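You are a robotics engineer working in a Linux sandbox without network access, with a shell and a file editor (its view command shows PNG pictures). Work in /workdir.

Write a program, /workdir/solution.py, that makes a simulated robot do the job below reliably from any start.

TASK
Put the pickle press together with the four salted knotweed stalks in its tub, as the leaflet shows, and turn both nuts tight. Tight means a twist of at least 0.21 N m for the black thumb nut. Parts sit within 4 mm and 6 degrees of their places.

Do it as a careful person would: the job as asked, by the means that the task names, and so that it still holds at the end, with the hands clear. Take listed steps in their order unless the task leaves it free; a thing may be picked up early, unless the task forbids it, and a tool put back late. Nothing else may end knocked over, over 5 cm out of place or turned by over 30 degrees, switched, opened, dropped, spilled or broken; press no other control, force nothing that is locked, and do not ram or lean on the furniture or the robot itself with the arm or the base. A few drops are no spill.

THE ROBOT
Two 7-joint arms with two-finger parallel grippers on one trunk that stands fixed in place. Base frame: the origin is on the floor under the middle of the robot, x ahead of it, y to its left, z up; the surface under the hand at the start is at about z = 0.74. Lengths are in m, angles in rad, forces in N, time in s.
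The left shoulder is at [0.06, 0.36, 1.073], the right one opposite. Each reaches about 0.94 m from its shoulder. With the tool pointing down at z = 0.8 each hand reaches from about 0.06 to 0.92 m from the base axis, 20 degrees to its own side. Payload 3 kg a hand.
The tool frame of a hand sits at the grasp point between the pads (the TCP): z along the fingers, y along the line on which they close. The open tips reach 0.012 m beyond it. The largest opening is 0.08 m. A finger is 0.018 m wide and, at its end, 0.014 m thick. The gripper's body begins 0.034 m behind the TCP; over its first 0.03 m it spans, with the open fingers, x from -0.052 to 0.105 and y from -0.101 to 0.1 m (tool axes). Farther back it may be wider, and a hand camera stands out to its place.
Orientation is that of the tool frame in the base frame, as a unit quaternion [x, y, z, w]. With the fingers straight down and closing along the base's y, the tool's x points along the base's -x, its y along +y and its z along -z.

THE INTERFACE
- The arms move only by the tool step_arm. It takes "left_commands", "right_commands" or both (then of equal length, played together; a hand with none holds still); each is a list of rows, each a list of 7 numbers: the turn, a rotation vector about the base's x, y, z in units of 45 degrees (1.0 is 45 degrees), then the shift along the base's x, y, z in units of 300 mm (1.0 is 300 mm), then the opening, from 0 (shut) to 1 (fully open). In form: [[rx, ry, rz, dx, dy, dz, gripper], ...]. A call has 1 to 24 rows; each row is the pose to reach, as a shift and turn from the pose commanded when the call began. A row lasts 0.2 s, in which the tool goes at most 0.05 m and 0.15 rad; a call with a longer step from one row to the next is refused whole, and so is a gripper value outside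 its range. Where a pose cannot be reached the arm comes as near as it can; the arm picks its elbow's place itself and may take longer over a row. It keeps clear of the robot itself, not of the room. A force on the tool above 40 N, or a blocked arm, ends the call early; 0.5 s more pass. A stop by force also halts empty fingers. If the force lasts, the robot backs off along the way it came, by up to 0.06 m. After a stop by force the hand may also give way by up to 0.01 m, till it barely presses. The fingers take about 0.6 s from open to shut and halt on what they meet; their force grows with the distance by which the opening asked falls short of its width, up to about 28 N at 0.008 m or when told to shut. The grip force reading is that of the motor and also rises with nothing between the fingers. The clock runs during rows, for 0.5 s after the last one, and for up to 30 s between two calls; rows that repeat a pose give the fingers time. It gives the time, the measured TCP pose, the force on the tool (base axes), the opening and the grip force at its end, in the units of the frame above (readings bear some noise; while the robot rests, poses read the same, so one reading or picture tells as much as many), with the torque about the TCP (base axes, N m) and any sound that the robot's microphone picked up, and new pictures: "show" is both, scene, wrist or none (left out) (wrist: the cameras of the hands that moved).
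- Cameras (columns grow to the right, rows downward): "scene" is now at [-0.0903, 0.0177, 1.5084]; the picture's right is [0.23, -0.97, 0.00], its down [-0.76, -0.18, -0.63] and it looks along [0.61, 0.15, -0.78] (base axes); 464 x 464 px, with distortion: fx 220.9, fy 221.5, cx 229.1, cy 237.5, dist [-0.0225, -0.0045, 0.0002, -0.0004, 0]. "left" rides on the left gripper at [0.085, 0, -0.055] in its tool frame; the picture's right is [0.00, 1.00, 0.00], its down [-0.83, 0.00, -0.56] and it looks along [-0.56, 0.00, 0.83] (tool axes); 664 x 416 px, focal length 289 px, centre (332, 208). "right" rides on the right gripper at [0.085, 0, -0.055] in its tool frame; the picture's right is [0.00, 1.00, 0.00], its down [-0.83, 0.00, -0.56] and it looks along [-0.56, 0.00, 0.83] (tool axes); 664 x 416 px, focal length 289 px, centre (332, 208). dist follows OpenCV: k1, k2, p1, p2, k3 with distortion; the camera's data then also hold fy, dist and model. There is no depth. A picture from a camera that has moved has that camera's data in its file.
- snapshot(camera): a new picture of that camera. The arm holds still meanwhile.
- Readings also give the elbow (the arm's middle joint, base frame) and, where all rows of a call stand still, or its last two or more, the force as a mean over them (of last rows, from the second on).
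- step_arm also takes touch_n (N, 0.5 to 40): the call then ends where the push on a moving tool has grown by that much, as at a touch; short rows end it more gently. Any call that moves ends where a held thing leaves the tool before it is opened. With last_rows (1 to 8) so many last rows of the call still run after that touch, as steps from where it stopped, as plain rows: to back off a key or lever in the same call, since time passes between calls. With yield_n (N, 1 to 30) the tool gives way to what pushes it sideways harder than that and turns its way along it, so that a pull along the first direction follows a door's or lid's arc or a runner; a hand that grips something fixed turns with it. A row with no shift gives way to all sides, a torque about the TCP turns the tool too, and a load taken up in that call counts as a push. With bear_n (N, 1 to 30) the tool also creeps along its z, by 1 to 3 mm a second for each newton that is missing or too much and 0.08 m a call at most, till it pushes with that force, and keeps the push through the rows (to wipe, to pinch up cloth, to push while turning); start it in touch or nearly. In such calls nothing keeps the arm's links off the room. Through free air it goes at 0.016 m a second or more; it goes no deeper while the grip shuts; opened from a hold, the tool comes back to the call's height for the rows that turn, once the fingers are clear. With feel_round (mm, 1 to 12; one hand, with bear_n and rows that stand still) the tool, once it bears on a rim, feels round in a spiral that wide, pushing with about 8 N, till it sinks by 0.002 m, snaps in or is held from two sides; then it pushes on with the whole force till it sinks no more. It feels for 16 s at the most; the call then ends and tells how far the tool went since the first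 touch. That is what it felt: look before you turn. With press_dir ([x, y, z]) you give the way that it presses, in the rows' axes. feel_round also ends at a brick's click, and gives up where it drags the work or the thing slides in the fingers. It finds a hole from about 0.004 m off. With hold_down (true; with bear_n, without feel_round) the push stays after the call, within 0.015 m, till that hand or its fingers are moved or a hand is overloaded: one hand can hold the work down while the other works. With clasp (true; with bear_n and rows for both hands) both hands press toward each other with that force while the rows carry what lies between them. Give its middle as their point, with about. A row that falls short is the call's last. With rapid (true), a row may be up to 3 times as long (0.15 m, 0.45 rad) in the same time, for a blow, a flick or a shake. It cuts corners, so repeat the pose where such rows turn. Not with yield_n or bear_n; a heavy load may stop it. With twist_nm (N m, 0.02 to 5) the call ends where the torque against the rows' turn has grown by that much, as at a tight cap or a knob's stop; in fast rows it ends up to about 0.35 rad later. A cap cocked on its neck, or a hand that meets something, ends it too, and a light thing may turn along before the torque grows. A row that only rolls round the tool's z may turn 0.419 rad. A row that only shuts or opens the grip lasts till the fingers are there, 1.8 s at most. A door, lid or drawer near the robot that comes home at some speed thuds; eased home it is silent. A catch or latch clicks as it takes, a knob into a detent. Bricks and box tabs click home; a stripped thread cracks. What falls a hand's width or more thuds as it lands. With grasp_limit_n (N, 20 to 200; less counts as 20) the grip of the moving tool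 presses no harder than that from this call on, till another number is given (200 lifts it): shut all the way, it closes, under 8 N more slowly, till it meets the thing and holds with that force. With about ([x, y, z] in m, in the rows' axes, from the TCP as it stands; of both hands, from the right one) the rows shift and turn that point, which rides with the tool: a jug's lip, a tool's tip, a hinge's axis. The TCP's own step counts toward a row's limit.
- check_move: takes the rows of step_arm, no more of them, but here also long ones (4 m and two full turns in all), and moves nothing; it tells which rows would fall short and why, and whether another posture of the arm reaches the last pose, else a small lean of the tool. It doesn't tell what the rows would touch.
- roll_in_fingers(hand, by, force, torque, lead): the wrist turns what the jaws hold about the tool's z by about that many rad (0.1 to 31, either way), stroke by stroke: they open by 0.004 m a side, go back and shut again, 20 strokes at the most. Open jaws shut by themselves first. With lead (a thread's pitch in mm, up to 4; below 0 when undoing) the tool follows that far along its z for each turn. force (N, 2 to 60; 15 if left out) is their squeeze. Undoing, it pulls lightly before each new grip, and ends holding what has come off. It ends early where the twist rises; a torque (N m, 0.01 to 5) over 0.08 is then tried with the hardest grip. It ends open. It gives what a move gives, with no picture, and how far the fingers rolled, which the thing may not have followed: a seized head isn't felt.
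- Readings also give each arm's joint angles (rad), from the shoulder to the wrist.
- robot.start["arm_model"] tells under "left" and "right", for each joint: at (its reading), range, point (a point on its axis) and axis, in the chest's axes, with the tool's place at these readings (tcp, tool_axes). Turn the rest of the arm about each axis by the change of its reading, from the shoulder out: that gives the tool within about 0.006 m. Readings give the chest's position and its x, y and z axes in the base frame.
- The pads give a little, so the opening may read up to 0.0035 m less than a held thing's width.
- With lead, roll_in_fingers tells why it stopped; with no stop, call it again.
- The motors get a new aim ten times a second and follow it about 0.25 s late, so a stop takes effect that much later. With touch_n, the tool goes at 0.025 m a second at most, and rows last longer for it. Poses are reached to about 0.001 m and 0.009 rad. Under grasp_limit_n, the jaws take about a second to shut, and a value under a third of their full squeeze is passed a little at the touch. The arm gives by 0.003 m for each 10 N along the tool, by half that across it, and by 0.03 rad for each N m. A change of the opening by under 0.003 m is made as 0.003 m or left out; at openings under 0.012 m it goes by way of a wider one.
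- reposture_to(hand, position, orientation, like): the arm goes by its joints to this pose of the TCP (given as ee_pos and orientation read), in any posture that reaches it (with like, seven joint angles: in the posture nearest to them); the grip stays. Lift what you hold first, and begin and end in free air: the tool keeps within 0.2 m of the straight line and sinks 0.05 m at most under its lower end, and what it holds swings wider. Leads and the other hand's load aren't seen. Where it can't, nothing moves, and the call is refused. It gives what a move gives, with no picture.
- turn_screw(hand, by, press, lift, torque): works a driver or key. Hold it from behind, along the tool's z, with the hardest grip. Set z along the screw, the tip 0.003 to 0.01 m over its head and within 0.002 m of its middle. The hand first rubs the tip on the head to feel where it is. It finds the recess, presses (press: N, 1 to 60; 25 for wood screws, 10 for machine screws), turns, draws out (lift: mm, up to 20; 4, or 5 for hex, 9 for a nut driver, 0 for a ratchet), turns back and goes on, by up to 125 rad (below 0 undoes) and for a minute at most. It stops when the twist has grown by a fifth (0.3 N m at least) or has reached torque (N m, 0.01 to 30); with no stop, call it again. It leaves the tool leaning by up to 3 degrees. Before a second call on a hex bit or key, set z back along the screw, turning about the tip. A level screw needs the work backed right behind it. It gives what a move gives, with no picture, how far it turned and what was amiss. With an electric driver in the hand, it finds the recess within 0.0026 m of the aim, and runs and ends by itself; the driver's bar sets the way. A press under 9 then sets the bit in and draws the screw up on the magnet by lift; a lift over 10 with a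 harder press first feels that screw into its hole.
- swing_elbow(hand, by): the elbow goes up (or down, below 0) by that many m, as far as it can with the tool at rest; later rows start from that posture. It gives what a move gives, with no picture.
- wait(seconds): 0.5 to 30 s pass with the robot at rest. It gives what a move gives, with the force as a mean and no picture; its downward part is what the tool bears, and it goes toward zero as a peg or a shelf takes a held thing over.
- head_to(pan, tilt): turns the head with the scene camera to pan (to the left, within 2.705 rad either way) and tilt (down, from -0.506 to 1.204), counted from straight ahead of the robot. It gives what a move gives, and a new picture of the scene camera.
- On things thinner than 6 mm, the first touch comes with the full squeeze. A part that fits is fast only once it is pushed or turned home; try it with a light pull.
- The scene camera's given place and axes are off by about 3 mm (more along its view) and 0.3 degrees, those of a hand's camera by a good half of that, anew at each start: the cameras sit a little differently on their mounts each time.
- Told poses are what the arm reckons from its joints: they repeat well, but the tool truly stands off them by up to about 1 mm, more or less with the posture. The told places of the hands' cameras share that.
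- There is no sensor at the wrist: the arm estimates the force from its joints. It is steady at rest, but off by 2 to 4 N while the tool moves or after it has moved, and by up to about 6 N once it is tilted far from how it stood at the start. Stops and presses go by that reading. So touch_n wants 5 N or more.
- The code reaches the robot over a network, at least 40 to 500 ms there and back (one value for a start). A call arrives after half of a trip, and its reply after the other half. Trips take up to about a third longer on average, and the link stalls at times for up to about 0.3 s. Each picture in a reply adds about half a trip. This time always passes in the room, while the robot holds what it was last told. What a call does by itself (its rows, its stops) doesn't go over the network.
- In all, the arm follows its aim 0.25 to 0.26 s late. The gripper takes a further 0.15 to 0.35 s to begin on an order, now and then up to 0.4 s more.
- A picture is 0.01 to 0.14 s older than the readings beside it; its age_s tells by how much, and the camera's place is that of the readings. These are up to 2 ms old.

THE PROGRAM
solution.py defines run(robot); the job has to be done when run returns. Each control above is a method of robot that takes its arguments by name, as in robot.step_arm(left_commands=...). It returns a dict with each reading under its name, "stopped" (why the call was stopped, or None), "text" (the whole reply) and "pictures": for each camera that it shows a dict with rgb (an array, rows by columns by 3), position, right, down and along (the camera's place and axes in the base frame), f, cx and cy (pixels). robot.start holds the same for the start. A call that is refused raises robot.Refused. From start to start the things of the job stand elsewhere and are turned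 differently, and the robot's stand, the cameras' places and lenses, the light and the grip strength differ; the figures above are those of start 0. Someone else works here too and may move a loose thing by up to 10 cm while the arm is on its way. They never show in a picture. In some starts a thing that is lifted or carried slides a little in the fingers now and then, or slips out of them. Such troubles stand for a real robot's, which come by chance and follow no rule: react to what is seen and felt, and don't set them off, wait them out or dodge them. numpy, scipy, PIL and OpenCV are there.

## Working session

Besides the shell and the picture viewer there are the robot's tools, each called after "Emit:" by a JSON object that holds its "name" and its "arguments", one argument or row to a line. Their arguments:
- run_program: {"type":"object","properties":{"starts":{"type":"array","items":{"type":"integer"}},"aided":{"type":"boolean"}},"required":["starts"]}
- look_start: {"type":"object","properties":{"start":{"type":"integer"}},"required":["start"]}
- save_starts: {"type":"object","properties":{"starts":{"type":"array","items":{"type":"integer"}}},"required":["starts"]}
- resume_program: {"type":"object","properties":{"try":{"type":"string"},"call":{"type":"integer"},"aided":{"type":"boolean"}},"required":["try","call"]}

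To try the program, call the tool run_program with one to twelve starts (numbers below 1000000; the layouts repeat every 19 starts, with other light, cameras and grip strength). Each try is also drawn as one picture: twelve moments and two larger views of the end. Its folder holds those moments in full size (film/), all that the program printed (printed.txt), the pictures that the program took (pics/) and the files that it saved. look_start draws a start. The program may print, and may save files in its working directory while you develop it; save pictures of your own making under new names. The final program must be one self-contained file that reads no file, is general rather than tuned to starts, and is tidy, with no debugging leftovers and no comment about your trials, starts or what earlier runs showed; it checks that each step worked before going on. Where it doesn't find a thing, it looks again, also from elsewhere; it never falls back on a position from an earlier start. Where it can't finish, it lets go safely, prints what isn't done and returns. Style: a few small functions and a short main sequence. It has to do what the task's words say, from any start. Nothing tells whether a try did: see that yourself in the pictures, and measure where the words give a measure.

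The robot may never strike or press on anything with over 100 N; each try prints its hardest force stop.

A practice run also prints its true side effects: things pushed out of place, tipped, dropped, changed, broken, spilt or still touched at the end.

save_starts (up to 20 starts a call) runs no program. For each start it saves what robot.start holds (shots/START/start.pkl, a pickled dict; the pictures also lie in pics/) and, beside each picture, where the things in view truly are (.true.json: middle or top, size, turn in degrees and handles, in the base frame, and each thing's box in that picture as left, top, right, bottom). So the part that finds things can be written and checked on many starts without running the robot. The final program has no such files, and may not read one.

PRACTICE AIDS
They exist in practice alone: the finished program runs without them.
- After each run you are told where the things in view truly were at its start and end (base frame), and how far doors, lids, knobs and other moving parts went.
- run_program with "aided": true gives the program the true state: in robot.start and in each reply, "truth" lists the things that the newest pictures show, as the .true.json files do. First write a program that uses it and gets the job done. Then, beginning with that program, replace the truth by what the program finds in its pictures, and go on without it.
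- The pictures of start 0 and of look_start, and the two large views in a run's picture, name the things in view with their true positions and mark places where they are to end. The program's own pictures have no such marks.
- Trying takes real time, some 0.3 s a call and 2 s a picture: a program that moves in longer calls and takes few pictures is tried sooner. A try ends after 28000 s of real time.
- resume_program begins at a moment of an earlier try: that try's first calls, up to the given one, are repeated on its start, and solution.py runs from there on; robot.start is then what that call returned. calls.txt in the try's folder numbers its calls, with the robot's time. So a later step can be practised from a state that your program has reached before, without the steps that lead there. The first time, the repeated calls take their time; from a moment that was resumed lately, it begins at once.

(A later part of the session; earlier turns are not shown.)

Emit:
{"name": "run_program", "arguments": {
  "starts": [0,1,2,3,4,5,6,7,8,9,10,11],
  "aided": true
}}

```text
start 0: the program ran to its end; ended at 7 s after 3 calls; force stops 0; side effects: none; picture: runs/007_start0/film.png
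truly, at the start (base frame, m): press base middle [0.461, -0.004, 0.798], turned -5.0 degrees; pickle tub middle [0.489, 0.353, 0.771], turned -88.0 degrees; drain grid middle [0.359, 0.35, 0.758], turned -88.0 degrees; pressing plate middle [0.346, 0.179, 0.767], turned 163.0 degrees; salted knotweed stalk middle [0.442, 0.202, 0.757], turned -88.0 degrees; salted knotweed stalk middle [0.47, 0.203, 0.757], turned -88.0 degrees; salted knotweed stalk middle [0.537, 0.135, 0.757], turned -147.0 degrees; salted knotweed stalk middle [0.6, 0.258, 0.748], turned 93.0 degrees; press bar middle [0.465, -0.259, 0.757], turned -5.0 degrees; bamboo sleeve middle [0.511, -0.113, 0.75], turned 10.0 degrees; bamboo sleeve middle [0.456, -0.171, 0.78], turned -70.0 degrees; black thumb nut middle [0.405, -0.18, 0.757], turned 90.0 degrees; black thumb nut middle [0.291, -0.043, 0.748], turned -18.0 degrees; pickle press leaflet middle [0.721, -0.014, 0.873], turned -86.0 degrees; pickling board middle [0.427, 0.277, 0.749], turned -88.0 degrees; fittings board middle [0.435, -0.21, 0.753], turned -90.0 degrees
truly, at the end (base frame, m): press base middle [0.461, -0.004, 0.798], turned -5.0 degrees; pickle tub middle [0.489, 0.353, 0.771], turned -88.0 degrees; drain grid middle [0.359, 0.35, 0.758], turned -88.0 degrees; pressing plate middle [0.346, 0.179, 0.767], turned 163.0 degrees; salted knotweed stalk middle [0.442, 0.202, 0.757], turned -88.0 degrees; salted knotweed stalk middle [0.47, 0.203, 0.757], turned -88.0 degrees; salted knotweed stalk middle [0.537, 0.135, 0.757], turned -147.0 degrees; salted knotweed stalk middle [0.6, 0.258, 0.748], turned 93.0 degrees; press bar middle [0.465, -0.259, 0.757], turned -5.0 degrees; bamboo sleeve middle [0.511, -0.113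, 0.75], turned 10.0 degrees; bamboo sleeve middle [0.456, -0.171, 0.78], turned -70.0 degrees; black thumb nut middle [0.405, -0.18, 0.757], turned 90.0 degrees; black thumb nut middle [0.291, -0.043, 0.748], turned -18.0 degrees; pickling board middle [0.427, 0.277, 0.749], turned -88.0 degrees; fittings board middle [0.435, -0.21, 0.753], turned -90.0 degrees; pickle press leaflet middle [0.721, -0.014, 0.873], turned -86.0 degrees

start 1: the program ran to its end; ended at 5 s after 3 calls; force stops 0; side effects: none; picture: runs/007_start1/film.png
truly, at the start (base frame, m): press base middle [0.366, -0.033, 0.798], turned 160.0 degrees; pickle tub middle [0.445, 0.315, 0.771], turned -88.0 degrees; drain grid middle [0.292, 0.309, 0.758], turned -111.0 degrees; pressing plate middle [0.292, 0.138, 0.767], turned 15.0 degrees; salted knotweed stalk middle [0.4, 0.163, 0.757], turned -88.0 degrees; salted knotweed stalk middle [0.542, 0.024, 0.748], turned 64.0 degrees; salted knotweed stalk middle [0.456, 0.165, 0.757], turned -88.0 degrees; salted knotweed stalk middle [0.596, 0.204, 0.749], turned 94.0 degrees; press bar middle [0.385, -0.295, 0.757], turned 0.0 degrees; bamboo sleeve middle [0.536, -0.146, 0.771], turned -143.0 degrees; bamboo sleeve middle [0.43, -0.242, 0.78], turned -118.0 degrees; black thumb nut middle [0.376, -0.245, 0.757], turned 107.0 degrees; black thumb nut middle [0.241, -0.231, 0.748], turned -179.0 degrees; pickling board middle [0.384, 0.237, 0.749], turned -88.0 degrees; pickle press leaflet middle [0.702, -0.01, 0.873], turned -94.0 degrees; fittings board middle [0.385, -0.26, 0.753], turned -90.0 degrees
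truly, at the end (base frame, m): press base middle [0.366, -0.033, 0.798], turned 160.0 degrees; pickle tub middle [0.445, 0.315, 0.771], turned -88.0 degrees; drain grid middle [0.292, 0.309, 0.758], turned -111.0 degrees; pressing plate middle [0.292, 0.138, 0.767], turned 15.0 degrees; salted knotweed stalk middle [0.4, 0.163, 0.757], turned -88.0 degrees; salted knotweed stalk middle [0.542, 0.024, 0.748], turned 64.0 degrees; salted knotweed stalk middle [0.456, 0.165, 0.757], turned -88.0 degrees; salted knotweed stalk middle [0.596, 0.204, 0.749], turned 94.0 degrees; press bar middle [0.385, -0.295, 0.757], turned 0.0 degrees; bamboo sleeve middle [0.536, -0.146, 0.771], turned -143.0 degrees; bamboo sleeve middle [0.43, -0.242, 0.78], turned -118.0 degrees; black thumb nut middle [0.376, -0.245, 0.757], turned 107.0 degrees; black thumb nut middle [0.241, -0.231, 0.748], turned -179.0 degrees; fittings board middle [0.385, -0.26, 0.753], turned -90.0 degrees; pickling board middle [0.384, 0.237, 0.749], turned -88.0 degrees; pickle press leaflet middle [0.702, -0.01, 0.873], turned -94.0 degrees

start 2: the program ran to its end; ended at 5 s after 3 calls; force stops 0; side effects: none; picture: runs/007_start2/film.png
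truly, at the start (base frame, m): press base middle [0.401, 0.011, 0.798], turned -84.0 degrees; pickle tub middle [0.441, 0.382, 0.771], turned -91.0 degrees; drain grid middle [0.298, 0.423, 0.758], turned 51.0 degrees; pressing plate middle [0.306, 0.251, 0.767], turned 83.0 degrees; salted knotweed stalk middle [0.52, 0.023, 0.748], turned 108.0 degrees; salted knotweed stalk middle [0.53, 0.161, 0.748], turned 93.0 degrees; salted knotweed stalk middle [0.444, 0.232, 0.757], turned -91.0 degrees; salted knotweed stalk middle [0.555, 0.287, 0.748], turned -89.0 degrees; press bar middle [0.399, -0.251, 0.757], turned 6.0 degrees; bamboo sleeve middle [0.386, -0.342, 0.771], turned -164.0 degrees; bamboo sleeve middle [0.405, -0.196, 0.78], turned -141.0 degrees; black thumb nut middle [0.344, -0.183, 0.757], turned -61.0 degrees; black thumb nut middle [0.253, -0.169, 0.752], turned 155.0 degrees; pickle press leaflet middle [0.693, -0.003, 0.873], turned -81.0 degrees; fittings board middle [0.396, -0.216, 0.753], turned -84.0 degrees; pickling board middle [0.376, 0.308, 0.749], turned -91.0 degrees
truly, at the end (base frame, m): press base middle [0.401, 0.011, 0.798], turned -84.0 degrees; pickle tub middle [0.441, 0.382, 0.771], turned -91.0 degrees; drain grid middle [0.298, 0.423, 0.758], turned 51.0 degrees; pressing plate middle [0.306, 0.251, 0.767], turned 83.0 degrees; salted knotweed stalk middle [0.52, 0.023, 0.748], turned 108.0 degrees; salted knotweed stalk middle [0.53, 0.161, 0.748], turned 93.0 degrees; salted knotweed stalk middle [0.444, 0.232, 0.757], turned -91.0 degrees; salted knotweed stalk middle [0.555, 0.287, 0.748], turned -89.0 degrees; press bar middle [0.399, -0.251, 0.757], turned 6.0 degrees; bamboo sleeve middle [0.386, -0.342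, 0.771], turned -164.0 degrees; bamboo sleeve middle [0.405, -0.196, 0.78], turned -141.0 degrees; black thumb nut middle [0.344, -0.183, 0.757], turned -61.0 degrees; black thumb nut middle [0.253, -0.169, 0.752], turned 155.0 degrees; pickling board middle [0.376, 0.308, 0.749], turned -91.0 degrees; fittings board middle [0.396, -0.216, 0.753], turned -84.0 degrees; pickle press leaflet middle [0.693, -0.003, 0.873], turned -81.0 degrees

start 3: the program ran to its end; ended at 6 s after 3 calls; force stops 0; side effects: none; picture: runs/007_start3/film.png
truly, at the start (base frame, m): press base middle [0.416, -0.007, 0.798], turned -94.0 degrees; pickle tub middle [0.449, 0.36, 0.771], turned -90.0 degrees; drain grid middle [0.295, 0.364, 0.758], turned -177.0 degrees; pressing plate middle [0.301, 0.193, 0.767], turned -44.0 degrees; salted knotweed stalk middle [0.548, 0.385, 0.748], turned -88.0 degrees; salted knotweed stalk middle [0.426, 0.21, 0.757], turned -90.0 degrees; salted knotweed stalk middle [0.537, 0.022, 0.748], turned 70.0 degrees; salted knotweed stalk middle [0.574, 0.229, 0.748], turned 140.0 degrees; press bar middle [0.379, -0.25, 0.757], turned 2.0 degrees; bamboo sleeve middle [0.541, -0.193, 0.771], turned -130.0 degrees; bamboo sleeve middle [0.412, -0.184, 0.78], turned -88.0 degrees; black thumb nut middle [0.358, -0.179, 0.757], turned 176.0 degrees; black thumb nut middle [0.253, -0.099, 0.748], turned 78.0 degrees; pickle press leaflet middle [0.698, -0.049, 0.873], turned -82.0 degrees; pickling board middle [0.385, 0.285, 0.749], turned -90.0 degrees; fittings board middle [0.378, -0.215, 0.753], turned -88.0 degrees
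truly, at the end (base frame, m): press base middle [0.416, -0.007, 0.798], turned -94.0 degrees; pickle tub middle [0.449, 0.36, 0.771], turned -90.0 degrees; drain grid middle [0.295, 0.364, 0.758], turned -177.0 degrees; pressing plate middle [0.301, 0.193, 0.767], turned -44.0 degrees; salted knotweed stalk middle [0.548, 0.385, 0.748], turned -88.0 degrees; salted knotweed stalk middle [0.426, 0.21, 0.757], turned -90.0 degrees; salted knotweed stalk middle [0.537, 0.022, 0.748], turned 70.0 degrees; salted knotweed stalk middle [0.574, 0.229, 0.748], turned 140.0 degrees; press bar middle [0.379, -0.25, 0.757], turned 2.0 degrees; bamboo sleeve middle [0.541, -0.193, 0.771], turned -130.0 degrees; bamboo sleeve middle [0.412, -0.184, 0.78], turned -88.0 degrees; black thumb nut middle [0.358, -0.179, 0.757], turned 176.0 degrees; black thumb nut middle [0.253, -0.099, 0.748], turned 78.0 degrees; pickling board middle [0.385, 0.285, 0.749], turned -90.0 degrees; fittings board middle [0.378, -0.215, 0.753], turned -88.0 degrees; pickle press leaflet middle [0.698, -0.049, 0.873], turned -82.0 degrees

start 4: the program ran to its end; ended at 6 s after 3 calls; force stops 0; side effects: none; picture: runs/007_start4/film.png
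truly, at the start (base frame, m): press base middle [0.371, -0.043, 0.798], turned 53.0 degrees; pickle tub middle [0.425, 0.341, 0.771], turned 105.0 degrees; drain grid middle [0.279, 0.318, 0.758], turned 110.0 degrees; pressing plate middle [0.315, 0.178, 0.767], turned -87.0 degrees; salted knotweed stalk middle [0.556, 0.306, 0.748], turned -148.0 degrees; salted knotweed stalk middle [0.422, 0.184, 0.757], turned -87.0 degrees; salted knotweed stalk middle [0.45, 0.185, 0.757], turned -87.0 degrees; salted knotweed stalk middle [0.538, -0.062, 0.748], turned -117.0 degrees; press bar middle [0.365, -0.294, 0.757], turned -169.0 degrees; bamboo sleeve middle [0.473, -0.36, 0.771], turned -104.0 degrees; bamboo sleeve middle [0.42, -0.23, 0.78], turned -90.0 degrees; black thumb nut middle [0.355, -0.23, 0.757], turned 90.0 degrees; black thumb nut middle [0.24, -0.213, 0.748], turned 13.0 degrees; fittings board middle [0.385, -0.26, 0.753], turned -90.0 degrees; pickle press leaflet middle [0.707, -0.07, 0.873], turned -98.0 degrees; pickling board middle [0.377, 0.256, 0.749], turned -87.0 degrees
truly, at the end (base frame, m): press base middle [0.371, -0.043, 0.798], turned 53.0 degrees; pickle tub middle [0.425, 0.341, 0.771], turned 105.0 degrees; drain grid middle [0.279, 0.318, 0.758], turned 110.0 degrees; pressing plate middle [0.315, 0.178, 0.767], turned -87.0 degrees; salted knotweed stalk middle [0.556, 0.306, 0.748], turned -148.0 degrees; salted knotweed stalk middle [0.422, 0.184, 0.757], turned -87.0 degrees; salted knotweed stalk middle [0.45, 0.185, 0.757], turned -87.0 degrees; salted knotweed stalk middle [0.538, -0.062, 0.748], turned -117.0 degrees; press bar middle [0.365, -0.294, 0.757], turned -169.0 degrees; bamboo sleeve middle [0.473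, -0.36, 0.771], turned -104.0 degrees; bamboo sleeve middle [0.42, -0.23, 0.78], turned -90.0 degrees; black thumb nut middle [0.355, -0.23, 0.757], turned 90.0 degrees; black thumb nut middle [0.24, -0.213, 0.748], turned 13.0 degrees; fittings board middle [0.385, -0.26, 0.753], turned -90.0 degrees; pickling board middle [0.377, 0.256, 0.749], turned -87.0 degrees; pickle press leaflet middle [0.707, -0.07, 0.873], turned -98.0 degrees

start 5: the program ran to its end; ended at 7 s after 3 calls; force stops 0; side effects: none; picture: runs/007_start5/film.png
truly, at the start (base frame, m): press base middle [0.4, -0.006, 0.798], turned -89.0 degrees; pickle tub middle [0.441, 0.379, 0.771], turned -90.0 degrees; drain grid middle [0.296, 0.473, 0.757], turned 109.0 degrees; pressing plate middle [0.285, 0.231, 0.767], turned 139.0 degrees; salted knotweed stalk middle [0.39, 0.229, 0.757], turned -90.0 degrees; salted knotweed stalk middle [0.482, 0.109, 0.748], turned 174.0 degrees; salted knotweed stalk middle [0.446, 0.229, 0.757], turned -90.0 degrees; salted knotweed stalk middle [0.555, 0.27, 0.748], turned -133.0 degrees; press bar middle [0.385, -0.245, 0.757], turned 0.0 degrees; bamboo sleeve middle [0.542, -0.069, 0.771], turned 26.0 degrees; bamboo sleeve middle [0.42, -0.18, 0.78], turned -90.0 degrees; black thumb nut middle [0.355, -0.18, 0.757], turned 90.0 degrees; black thumb nut middle [0.282, -0.072, 0.748], turned 100.0 degrees; pickling board middle [0.377, 0.304, 0.749], turned -90.0 degrees; pickle press leaflet middle [0.677, -0.042, 0.873], turned -90.0 degrees; fittings board middle [0.385, -0.21, 0.753], turned -90.0 degrees
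truly, at the end (base frame, m): press base middle [0.4, -0.006, 0.798], turned -89.0 degrees; pickle tub middle [0.441, 0.379, 0.771], turned -90.0 degrees; drain grid middle [0.296, 0.473, 0.757], turned 109.0 degrees; pressing plate middle [0.285, 0.231, 0.767], turned 139.0 degrees; salted knotweed stalk middle [0.39, 0.229, 0.757], turned -90.0 degrees; salted knotweed stalk middle [0.482, 0.109, 0.748], turned 174.0 degrees; salted knotweed stalk middle [0.446, 0.229, 0.757], turned -90.0 degrees; salted knotweed stalk middle [0.555, 0.27, 0.748], turned -133.0 degrees; press bar middle [0.385, -0.245, 0.757], turned 0.0 degrees; bamboo sleeve middle [0.542, -0.069, 0.771], turned 26.0 degrees; bamboo sleeve middle [0.42, -0.18, 0.78], turned -90.0 degrees; black thumb nut middle [0.355, -0.18, 0.757], turned 90.0 degrees; black thumb nut middle [0.282, -0.072, 0.748], turned 100.0 degrees; pickling board middle [0.377, 0.304, 0.749], turned -90.0 degrees; fittings board middle [0.385, -0.21, 0.753], turned -90.0 degrees; pickle press leaflet middle [0.677, -0.042, 0.873], turned -90.0 degrees

start 6: the program ran to its end; ended at 5 s after 3 calls; force stops 0; side effects: none; picture: runs/007_start6/film.png
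truly, at the start (base frame, m): press base middle [0.467, -0.035, 0.798], turned -12.0 degrees; pickle tub middle [0.549, 0.36, 0.771], turned -90.0 degrees; drain grid middle [0.394, 0.362, 0.758], turned -168.0 degrees; pressing plate middle [0.383, 0.236, 0.767], turned 3.0 degrees; salted knotweed stalk middle [0.64, 0.046, 0.748], turned -46.0 degrees; salted knotweed stalk middle [0.703, 0.379, 0.748], turned 135.0 degrees; salted knotweed stalk middle [0.507, 0.112, 0.754], turned -124.0 degrees; salted knotweed stalk middle [0.683, 0.198, 0.749], turned 64.0 degrees; press bar middle [0.485, -0.245, 0.757], turned 0.0 degrees; bamboo sleeve middle [0.536, -0.33, 0.771], turned -9.0 degrees; bamboo sleeve middle [0.501, -0.162, 0.78], turned -95.0 degrees; black thumb nut middle [0.455, -0.18, 0.757], turned 90.0 degrees; black thumb nut middle [0.355, 0.089, 0.748], turned -2.0 degrees; pickle press leaflet middle [0.808, 0.035, 0.873], turned -92.0 degrees; fittings board middle [0.485, -0.21, 0.753], turned -90.0 degrees; pickling board middle [0.485, 0.285, 0.749], turned -90.0 degrees
truly, at the end (base frame, m): press base middle [0.467, -0.035, 0.798], turned -12.0 degrees; pickle tub middle [0.549, 0.36, 0.771], turned -90.0 degrees; drain grid middle [0.394, 0.362, 0.758], turned -168.0 degrees; pressing plate middle [0.383, 0.236, 0.767], turned 3.0 degrees; salted knotweed stalk middle [0.64, 0.046, 0.748], turned -46.0 degrees; salted knotweed stalk middle [0.703, 0.379, 0.748], turned 135.0 degrees; salted knotweed stalk middle [0.507, 0.112, 0.754], turned -124.0 degrees; salted knotweed stalk middle [0.683, 0.198, 0.749], turned 64.0 degrees; press bar middle [0.485, -0.245, 0.757], turned 0.0 degrees; bamboo sleeve middle [0.536, -0.33,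 0.771], turned -9.0 degrees; bamboo sleeve middle [0.501, -0.162, 0.78], turned -95.0 degrees; black thumb nut middle [0.455, -0.18, 0.757], turned 90.0 degrees; black thumb nut middle [0.355, 0.089, 0.748], turned -2.0 degrees; pickling board middle [0.485, 0.285, 0.749], turned -90.0 degrees; fittings board middle [0.485, -0.21, 0.753], turned -90.0 degrees

start 7: the program ran to its end; ended at 6 s after 3 calls; force stops 0; side effects: none; picture: runs/007_start7/film.png
truly, at the start (base frame, m): press base middle [0.439, -0.002, 0.798], turned -177.0 degrees; pickle tub middle [0.49, 0.356, 0.771], turned -90.0 degrees; drain grid middle [0.37, 0.371, 0.758], turned 92.0 degrees; pressing plate middle [0.343, 0.218, 0.767], turned 159.0 degrees; salted knotweed stalk middle [0.582, 0.249, 0.748], turned 96.0 degrees; salted knotweed stalk middle [0.466, 0.206, 0.757], turned -90.0 degrees; salted knotweed stalk middle [0.494, 0.206, 0.757], turned -90.0 degrees; salted knotweed stalk middle [0.594, 0.102, 0.748], turned -137.0 degrees; press bar middle [0.435, -0.245, 0.757], turned 0.0 degrees; bamboo sleeve middle [0.587, -0.303, 0.771], turned 41.0 degrees; bamboo sleeve middle [0.47, -0.18, 0.78], turned -90.0 degrees; black thumb nut middle [0.405, -0.18, 0.757], turned 90.0 degrees; black thumb nut middle [0.356, -0.112, 0.748], turned 64.0 degrees; pickling board middle [0.425, 0.281, 0.749], turned -90.0 degrees; fittings board middle [0.435, -0.21, 0.753], turned -90.0 degrees; pickle press leaflet middle [0.734, -0.002, 0.873], turned -85.0 degrees
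truly, at the end (base frame, m): press base middle [0.439, -0.002, 0.798], turned -177.0 degrees; pickle tub middle [0.49, 0.356, 0.771], turned -90.0 degrees; drain grid middle [0.37, 0.371, 0.758], turned 92.0 degrees; pressing plate middle [0.343, 0.218, 0.767], turned 159.0 degrees; salted knotweed stalk middle [0.582, 0.249, 0.748], turned 96.0 degrees; salted knotweed stalk middle [0.466, 0.206, 0.757], turned -90.0 degrees; salted knotweed stalk middle [0.494, 0.206, 0.757], turned -90.0 degrees; salted knotweed stalk middle [0.594, 0.102, 0.748], turned -137.0 degrees; press bar middle [0.435, -0.245, 0.757], turned 0.0 degrees; bamboo sleeve middle [0.587, -0.303, 0.771], turned 41.0 degrees; bamboo sleeve middle [0.47, -0.18, 0.78], turned -90.0 degrees; black thumb nut middle [0.405, -0.18, 0.757], turned 90.0 degrees; black thumb nut middle [0.356, -0.112, 0.748], turned 64.0 degrees; pickling board middle [0.425, 0.281, 0.749], turned -90.0 degrees; fittings board middle [0.435, -0.21, 0.753], turned -90.0 degrees; pickle press leaflet middle [0.734, -0.002, 0.873], turned -85.0 degrees

start 8: the program ran to its end; ended at 7 s after 3 calls; force stops 0; side effects: none; picture: runs/007_start8/film.png
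truly, at the start (base frame, m): press base middle [0.512, -0.003, 0.798], turned -88.0 degrees; pickle tub middle [0.646, 0.358, 0.768], turned -178.0 degrees; drain grid middle [0.375, 0.445, 0.758], turned 99.0 degrees; pressing plate middle [0.404, 0.279, 0.767], turned -90.0 degrees; salted knotweed stalk middle [0.504, 0.23, 0.757], turned -87.0 degrees; salted knotweed stalk middle [0.611, 0.17, 0.757], turned 0.0 degrees; salted knotweed stalk middle [0.56, 0.234, 0.757], turned -87.0 degrees; salted knotweed stalk middle [0.518, 0.381, 0.757], turned 166.0 degrees; press bar middle [0.522, -0.257, 0.757], turned 172.0 degrees; bamboo sleeve middle [0.644, -0.134, 0.771], turned -85.0 degrees; bamboo sleeve middle [0.516, -0.19, 0.78], turned -86.0 degrees; black thumb nut middle [0.451, -0.195, 0.757], turned 94.0 degrees; black thumb nut middle [0.372, -0.093, 0.748], turned 160.0 degrees; fittings board middle [0.483, -0.222, 0.753], turned -86.0 degrees; pickling board middle [0.486, 0.304, 0.749], turned -87.0 degrees; pickle press leaflet middle [0.817, -0.022, 0.873], turned -79.0 degrees
truly, at the end (base frame, m): press base middle [0.512, -0.003, 0.798], turned -88.0 degrees; pickle tub middle [0.646, 0.358, 0.768], turned -178.0 degrees; drain grid middle [0.375, 0.445, 0.758], turned 99.0 degrees; pressing plate middle [0.404, 0.279, 0.767], turned -90.0 degrees; salted knotweed stalk middle [0.504, 0.23, 0.757], turned -87.0 degrees; salted knotweed stalk middle [0.611, 0.17, 0.757], turned 0.0 degrees; salted knotweed stalk middle [0.56, 0.234, 0.757], turned -87.0 degrees; salted knotweed stalk middle [0.518, 0.381, 0.757], turned 166.0 degrees; press bar middle [0.522, -0.257, 0.757], turned 172.0 degrees; bamboo sleeve middle [0.644, -0.134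, 0.771], turned -85.0 degrees; bamboo sleeve middle [0.516, -0.19, 0.78], turned -86.0 degrees; black thumb nut middle [0.451, -0.195, 0.757], turned 94.0 degrees; black thumb nut middle [0.372, -0.093, 0.748], turned 160.0 degrees; pickling board middle [0.486, 0.304, 0.749], turned -87.0 degrees; fittings board middle [0.483, -0.222, 0.753], turned -86.0 degrees

start 9: the program ran to its end; ended at 6 s after 3 calls; force stops 0; side effects: none; picture: runs/007_start9/film.png
truly, at the start (base frame, m): press base middle [0.46, -0.005, 0.798], turned -90.0 degrees; pickle tub middle [0.499, 0.36, 0.771], turned -90.0 degrees; drain grid middle [0.347, 0.352, 0.758], turned -31.0 degrees; pressing plate middle [0.369, 0.21, 0.767], turned -90.0 degrees; salted knotweed stalk middle [0.612, 0.365, 0.748], turned 66.0 degrees; salted knotweed stalk middle [0.476, 0.21, 0.757], turned -90.0 degrees; salted knotweed stalk middle [0.63, 0.293, 0.749], turned -50.0 degrees; salted knotweed stalk middle [0.584, 0.055, 0.748], turned -29.0 degrees; press bar middle [0.427, -0.237, 0.757], turned -2.0 degrees; bamboo sleeve middle [0.595, -0.117, 0.771], turned 98.0 degrees; bamboo sleeve middle [0.462, -0.191, 0.78], turned -54.0 degrees; black thumb nut middle [0.399, -0.171, 0.757], turned 88.0 degrees; black thumb nut middle [0.341, 0.039, 0.748], turned -166.0 degrees; pickling board middle [0.435, 0.285, 0.749], turned -90.0 degrees; pickle press leaflet middle [0.742, -0.029, 0.873], turned -89.0 degrees; fittings board middle [0.428, -0.202, 0.753], turned -92.0 degrees
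truly, at the end (base frame, m): press base middle [0.46, -0.005, 0.798], turned -90.0 degrees; pickle tub middle [0.499, 0.36, 0.771], turned -90.0 degrees; drain grid middle [0.347, 0.352, 0.758], turned -31.0 degrees; pressing plate middle [0.369, 0.21, 0.767], turned -90.0 degrees; salted knotweed stalk middle [0.612, 0.365, 0.748], turned 66.0 degrees; salted knotweed stalk middle [0.476, 0.21, 0.757], turned -90.0 degrees; salted knotweed stalk middle [0.63, 0.293, 0.749], turned -50.0 degrees; salted knotweed stalk middle [0.584, 0.055, 0.748], turned -29.0 degrees; press bar middle [0.427, -0.237, 0.757], turned -2.0 degrees; bamboo sleeve middle [0.595, -0.117, 0.771], turned 98.0 degrees; bamboo sleeve middle [0.462, -0.191, 0.78], turned -54.0 degrees; black thumb nut middle [0.399, -0.171, 0.757], turned 88.0 degrees; black thumb nut middle [0.341, 0.039, 0.748], turned -166.0 degrees; pickling board middle [0.435, 0.285, 0.749], turned -90.0 degrees; fittings board middle [0.428, -0.202, 0.753], turned -92.0 degrees; pickle press leaflet middle [0.742, -0.029, 0.873], turned -89.0 degrees

start 10: the program ran to its end; ended at 7 s after 3 calls; force stops 0; side effects: none; picture: runs/007_start10/film.png
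truly, at the start (base frame, m): press base middle [0.363, -0.098, 0.798], turned -170.0 degrees; pickle tub middle [0.537, 0.242, 0.768], turned -172.0 degrees; drain grid middle [0.336, 0.379, 0.756], turned 165.0 degrees; pressing plate middle [0.29, 0.164, 0.767], turned 119.0 degrees; salted knotweed stalk middle [0.491, -0.208, 0.748], turned -1.0 degrees; salted knotweed stalk middle [0.414, 0.128, 0.757], turned -91.0 degrees; salted knotweed stalk middle [0.548, 0.031, 0.748], turned -75.0 degrees; salted knotweed stalk middle [0.373, 0.003, 0.748], turned 144.0 degrees; press bar middle [0.389, -0.341, 0.757], turned -4.0 degrees; bamboo sleeve middle [0.553, -0.359, 0.75], turned -92.0 degrees; bamboo sleeve middle [0.428, -0.278, 0.78], turned -94.0 degrees; black thumb nut middle [0.363, -0.274, 0.757], turned 86.0 degrees; black thumb nut middle [0.314, -0.286, 0.757], turned 106.0 degrees; fittings board middle [0.391, -0.306, 0.753], turned -94.0 degrees; pickling board middle [0.373, 0.203, 0.749], turned -91.0 degrees; pickle press leaflet middle [0.713, -0.101, 0.873], turned -94.0 degrees
truly, at the end (base frame, m): press base middle [0.363, -0.098, 0.798], turned -170.0 degrees; pickle tub middle [0.537, 0.242, 0.768], turned -172.0 degrees; drain grid middle [0.336, 0.379, 0.756], turned 165.0 degrees; pressing plate middle [0.29, 0.164, 0.767], turned 119.0 degrees; salted knotweed stalk middle [0.491, -0.208, 0.748], turned -1.0 degrees; salted knotweed stalk middle [0.414, 0.128, 0.757], turned -91.0 degrees; salted knotweed stalk middle [0.548, 0.031, 0.748], turned -75.0 degrees; salted knotweed stalk middle [0.373, 0.003, 0.748], turned 144.0 degrees; press bar middle [0.389, -0.341, 0.757], turned -4.0 degrees; bamboo sleeve middle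 [0.553, -0.359, 0.75], turned -92.0 degrees; bamboo sleeve middle [0.428, -0.278, 0.78], turned -94.0 degrees; black thumb nut middle [0.363, -0.274, 0.757], turned 86.0 degrees; black thumb nut middle [0.314, -0.286, 0.757], turned 106.0 degrees; fittings board middle [0.391, -0.306, 0.753], turned -94.0 degrees; pickling board middle [0.373, 0.203, 0.749], turned -91.0 degrees; pickle press leaflet middle [0.713, -0.101, 0.873], turned -94.0 degrees

start 11: the program ran to its end; ended at 6 s after 3 calls; force stops 0; side effects: none; picture: runs/007_start11/film.png
truly, at the start (base frame, m): press base middle [0.557, -0.01, 0.798], turned 177.0 degrees; pickle tub middle [0.649, 0.393, 0.771], turned -114.0 degrees; drain grid middle [0.466, 0.373, 0.758], turned 22.0 degrees; pressing plate middle [0.474, 0.168, 0.767], turned -115.0 degrees; salted knotweed stalk middle [0.576, 0.234, 0.757], turned -87.0 degrees; salted knotweed stalk middle [0.604, 0.235, 0.757], turned -87.0 degrees; salted knotweed stalk middle [0.681, 0.254, 0.757], turned -134.0 degrees; salted knotweed stalk middle [0.677, 0.136, 0.753], turned 71.0 degrees; press bar middle [0.533, -0.235, 0.757], turned 3.0 degrees; bamboo sleeve middle [0.646, -0.165, 0.78], turned 170.0 degrees; bamboo sleeve middle [0.565, -0.168, 0.78], turned -87.0 degrees; black thumb nut middle [0.515, -0.176, 0.757], turned -91.0 degrees; black thumb nut middle [0.464, -0.172, 0.757], turned 40.0 degrees; fittings board middle [0.531, -0.2, 0.753], turned -87.0 degrees; pickling board middle [0.56, 0.308, 0.749], turned -87.0 degrees; pickle press leaflet middle [0.842, 0.01, 0.873], turned -95.0 degrees
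truly, at the end (base frame, m): press base middle [0.557, -0.01, 0.798], turned 177.0 degrees; pickle tub middle [0.649, 0.393, 0.771], turned -114.0 degrees; drain grid middle [0.466, 0.373, 0.758], turned 22.0 degrees; pressing plate middle [0.474, 0.168, 0.767], turned -115.0 degrees; salted knotweed stalk middle [0.576, 0.234, 0.757], turned -87.0 degrees; salted knotweed stalk middle [0.604, 0.235, 0.757], turned -87.0 degrees; salted knotweed stalk middle [0.681, 0.254, 0.757], turned -134.0 degrees; salted knotweed stalk middle [0.677, 0.136, 0.753], turned 71.0 degrees; press bar middle [0.533, -0.235, 0.757], turned 3.0 degrees; bamboo sleeve middle [0.646, -0.165, 0.78], turned 170.0 degrees; bamboo sleeve middle [0.565, -0.168, 0.78], turned -87.0 degrees; black thumb nut middle [0.515, -0.176, 0.757], turned -91.0 degrees; black thumb nut middle [0.464, -0.172, 0.757], turned 40.0 degrees; pickling board middle [0.56, 0.308, 0.749], turned -87.0 degrees; fittings board middle [0.531, -0.2, 0.753], turned -87.0 degrees
```

```bash
cd /workdir; ls runs; ls runs/*_start11/pics; cat runs/*_start11/calls.txt
```

```text
002_start0
003_start0
004_start0
005_start0
006_start0
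007_start0
007_start1
007_start10
007_start11
007_start2
007_start3
007_start4
007_start5
007_start6
007_start7
007_start8
007_start9
000_left.json
000_left.png
000_right.json
000_right.png
000_scene.json
000_scene.png
001_left.json
001_left.png
001_right.json
001_right.png
002_left.json
002_left.png
002_right.json
002_right.png
003_left.json
003_left.png
003_right.json
003_right.png
1 1.6 s step_arm
2 3.5 s step_arm
3 6.0 s step_arm
```

```bash
cd /workdir && ls -la . src runs && cat src/a_geom.py && cat lib0.py
```

```text
.:
total 76
drwxr-xr-x  8 agent agent  4096 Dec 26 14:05 .
drwxr-xr-x 22 root  root   4096 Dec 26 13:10 ..
-rw-r--r--  1 agent agent  4722 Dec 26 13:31 ba.pkl
-rw-r--r--  1 agent agent 10455 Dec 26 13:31 dev_ba.py
-rw-r--r--  1 agent agent  1972 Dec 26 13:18 lib0.py
-rw-r--r--  1 agent agent   689 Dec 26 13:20 mont.py
drwxr-xr-x  2 agent agent  4096 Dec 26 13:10 pics
-rw-r--r--  1 agent agent  1595 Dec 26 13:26 rect.py
drwxr-xr-x 19 agent agent  4096 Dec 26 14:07 runs
drwxr-xr-x 21 agent agent  4096 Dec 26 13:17 shots
-rw-r--r--  1 agent agent  2787 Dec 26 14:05 solution.py
drwxr-xr-x  2 agent agent  4096 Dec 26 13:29 src
drwxr-xr-x  3 agent agent  4096 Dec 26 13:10 start0
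-rw-r--r--  1 agent agent   439 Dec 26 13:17 tab.py
drwxr-xr-x  2 agent agent  4096 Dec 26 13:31 v

runs:
total 76
drwxr-xr-x 19 agent agent 4096 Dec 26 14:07 .
drwxr-xr-x  8 agent agent 4096 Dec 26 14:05 ..
drwxr-xr-x  4 agent agent 4096 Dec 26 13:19 002_start0
drwxr-xr-x  4 agent agent 4096 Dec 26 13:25 003_start0
drwxr-xr-x  4 agent agent 4096 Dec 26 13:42 004_start0
drwxr-xr-x  4 agent agent 4096 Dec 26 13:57 005_start0
drwxr-xr-x  4 agent agent 4096 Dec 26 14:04 006_start0
drwxr-xr-x  4 agent agent 4096 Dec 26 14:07 007_start0
drwxr-xr-x  4 agent agent 4096 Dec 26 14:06 007_start1
drwxr-xr-x  4 agent agent 4096 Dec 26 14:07 007_start10
drwxr-xr-x  4 agent agent 4096 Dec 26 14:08 007_start11
drwxr-xr-x  4 agent agent 4096 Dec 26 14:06 007_start2
drwxr-xr-x  4 agent agent 4096 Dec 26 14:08 007_start3
drwxr-xr-x  4 agent agent 4096 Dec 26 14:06 007_start4
drwxr-xr-x  4 agent agent 4096 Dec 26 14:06 007_start5
drwxr-xr-x  4 agent agent 4096 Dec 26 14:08 007_start6
drwxr-xr-x  4 agent agent 4096 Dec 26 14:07 007_start7
drwxr-xr-x  4 agent agent 4096 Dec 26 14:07 007_start8
drwxr-xr-x  4 agent agent 4096 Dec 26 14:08 007_start9

src:
total 12
drwxr-xr-x 2 agent agent 4096 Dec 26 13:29 .
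drwxr-xr-x 8 agent agent 4096 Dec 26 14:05 ..
-rw-r--r-- 1 agent agent 3452 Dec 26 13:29 a_geom.py
"""Assemble the pickle press as its leaflet shows and tighten both thumb nuts.

Every part has a small 3-D model. The hand cameras find the parts by colour and
locate them by fitting the models' edges; grasps are chosen against the same models.
"""
import itertools
from dataclasses import dataclass, field

import cv2
import numpy as np
from scipy.spatial.transform import Rotation

MM = 0.001
DEG = np.pi / 180
X, Y, Z = np.eye(3)


# ---------------------------------------------------------------- geometry

def shift(x=0.0, y=0.0, z=0.0):
    pose = np.eye(4)
    pose[:3, 3] = x, y, z
    return pose


def turn(vector):
    pose = np.eye(4)
    pose[:3, :3] = cv2.Rodrigues(np.asarray(vector, float))[0]
    return pose


def inv(pose):
    out = np.eye(4)
    out[:3, :3] = pose[:3, :3].T
    out[:3, 3] = -pose[:3, :3].T @ pose[:3, 3]
    return out


def apply(pose, points):
    return points @ pose[:3, :3].T + pose[:3, 3]


def unit(v):
    return v / np.maximum(np.linalg.norm(v, axis=-1, keepdims=True), 1e-12)


def angle(a, b):
    return np.arccos(np.clip(unit(a) @ unit(b), -1, 1))


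def wrap(a, period=2 * np.pi):
    return (a + period / 2) % period - period / 2


def rotvec(a, b):
    """The turn, about the base's axes, that takes pose a to pose b."""
    return Rotation.from_matrix(b[:3, :3] @ a[:3, :3].T).as_rotvec()


def moved(pose, by=(0, 0, 0), turned=(0, 0, 0)):
    """The pose turned about its own origin and shifted, both in the base's axes."""
    out = turn(turned) @ pose
    out[:3, 3] = pose[:3, 3] + by
    return out


def gap(a, b):
    return np.linalg.norm(a[:3, 3] - b[:3, 3])


@dataclass
class Solid:
    """A box, or a cylinder along z, given by its middle's pose and its half sizes."""
    pose: np.ndarray
    half: np.ndarray
    round: bool = False

    def at(self, pose):
        return Solid(pose @ self.pose, self.half, self.round)

    def distance(self, points):
        q = np.abs(apply(inv(self.pose), points))
        if self.round:
            q = np.stack([np.hypot(q[..., 0], q[..., 1]), q[..., 2]], -1) - self.half[1:]
        else:
            q = q - self.half
        return np.linalg.norm(np.maximum(q, 0), axis=-1) + np.minimum(q.max(-1), 0)

    def hides(self, eye, points):
        """Which of the points lie behind this solid, seen from the eye."""
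        local = inv(self.pose)
        origin = apply(local, eye)
        ray = apply(local, points) - origin + 1e-12
        half = self.half - 0.25 * MM
        a, b = (-half - origin) / ray, (half - origin) / ray
        enter, leave = np.minimum(a, b).max(1), np.maximum(a, b).min(1)
        if self.round:
            square = (ray[:, :2] ** 2).sum(1)
            mid = -(ray[:, :2] @ origin[:2]) / square
            spread = mid ** 2 - (origin[:2] @ origin[:2] - half[0] ** 2) / square
            root = np.sqrt(np.maximum(spread, 0))
            enter, leave = np.maximum(enter, mid - root), np.minimum(leave, mid + root)
        return (enter < leave) & (enter < 1) & (leave > 0)


def box(xs, ys, zs):
    """A box between these bounds, in mm."""
    bounds = np.array([xs, ys, zs]) * MM
    return Solid(shift(*bounds.mean(1)), np.abs(bounds[:, 1] - bounds[:, 0]) / 2)


def cylinder(radius, zs, x=0.0):
    """An upright cylinder, in mm."""
    half = np.array([radius, radius, abs(zs[1] - zs[0]) / 2]) * MM
    return Solid(shift(x * MM, 0, np.mean(zs) * MM), half, True)


def both(half):
    return -half, half
import numpy as np, cv2, pickle
from scipy.spatial.transform import Rotation as Rot
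CAM_P=np.array([0.085,0,-0.055])
_a=np.array([-0.5619,0,0.8271]); _a/=np.linalg.norm(_a)
CAM_R=np.array([[0,1,0],np.cross(_a,[0,1,0]),_a]).T
def Rz(a): return Rot.from_rotvec([0,0,a]).as_matrix()
def Ry(a): return Rot.from_rotvec([0,a,0]).as_matrix()
def Rx(a): return Rot.from_rotvec([a,0,0]).as_matrix()
DOWN=np.diag([-1.,1,-1])
def down(yaw,pitch=0): return Rz(yaw)@Ry(-pitch)@DOWN
class Rob:
    def __init__(s,robot):
        s.r=robot; s.last=robot.start; s.g={h:min(1,robot.start[h+'_gripper_width']/0.08) for h in('left','right')}; s.n=0
    def pose(s,h): return np.array(s.last[h+'_ee_pos']),Rot.from_quat(s.last[h+'_orientation']).as_matrix()
    def move(s,h,p=None,R=None,g=None,v=0.045,w=0.14,hold=0,**k):
        p0,R0=s.pose(h)
        p=p0 if p is None else np.array(p,float); R=R0 if R is None else R
        if g is not None: s.g[h]=g
        d=p-p0; rv=Rot.from_matrix(R@R0.T).as_rotvec()
        n=max(1,int(np.ceil(max(np.linalg.norm(d)/v,np.linalg.norm(rv)/w))))
        i=0
        while i<n:
            m=min(24-hold,n-i)
            rows=[list(rv*(j+1)/n/(np.pi/4))+list(d*(j+1)/n/0.3)+[s.g[h]] for j in range(m)]
            i+=m
            if i>=n: rows+=[rows[-1]]*hold
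            s.last=s.r.step_arm(**{h+'_commands':[[float(x) for x in r] for r in rows]},**k)
            if s.last['stopped']: print('STOP',s.last['stopped']); break
        p1,R1=s.pose(h); e=np.linalg.norm(p1-p)
        if e>0.003: print('short',h,p.round(3),p1.round(3),s.last['text'][-300:])
        return s.last
    def cam_to(s,h,c,yaw,tilt):
        R=down(yaw,tilt-np.radians(34.2)); s.move(h,np.array(c)-R@CAM_P,R)
    def snap(s,h,name=None):
        r=s.r.snapshot(camera=h); p=r['pictures'][h]
        s.n+=1
        pickle.dump({'pic':p,'truth':r.get('truth'),'rd':{k:v for k,v in r.items() if k!='pictures'}},open(f'snap_{s.n:03d}_{name or h}.pkl','wb'))
        return r
```

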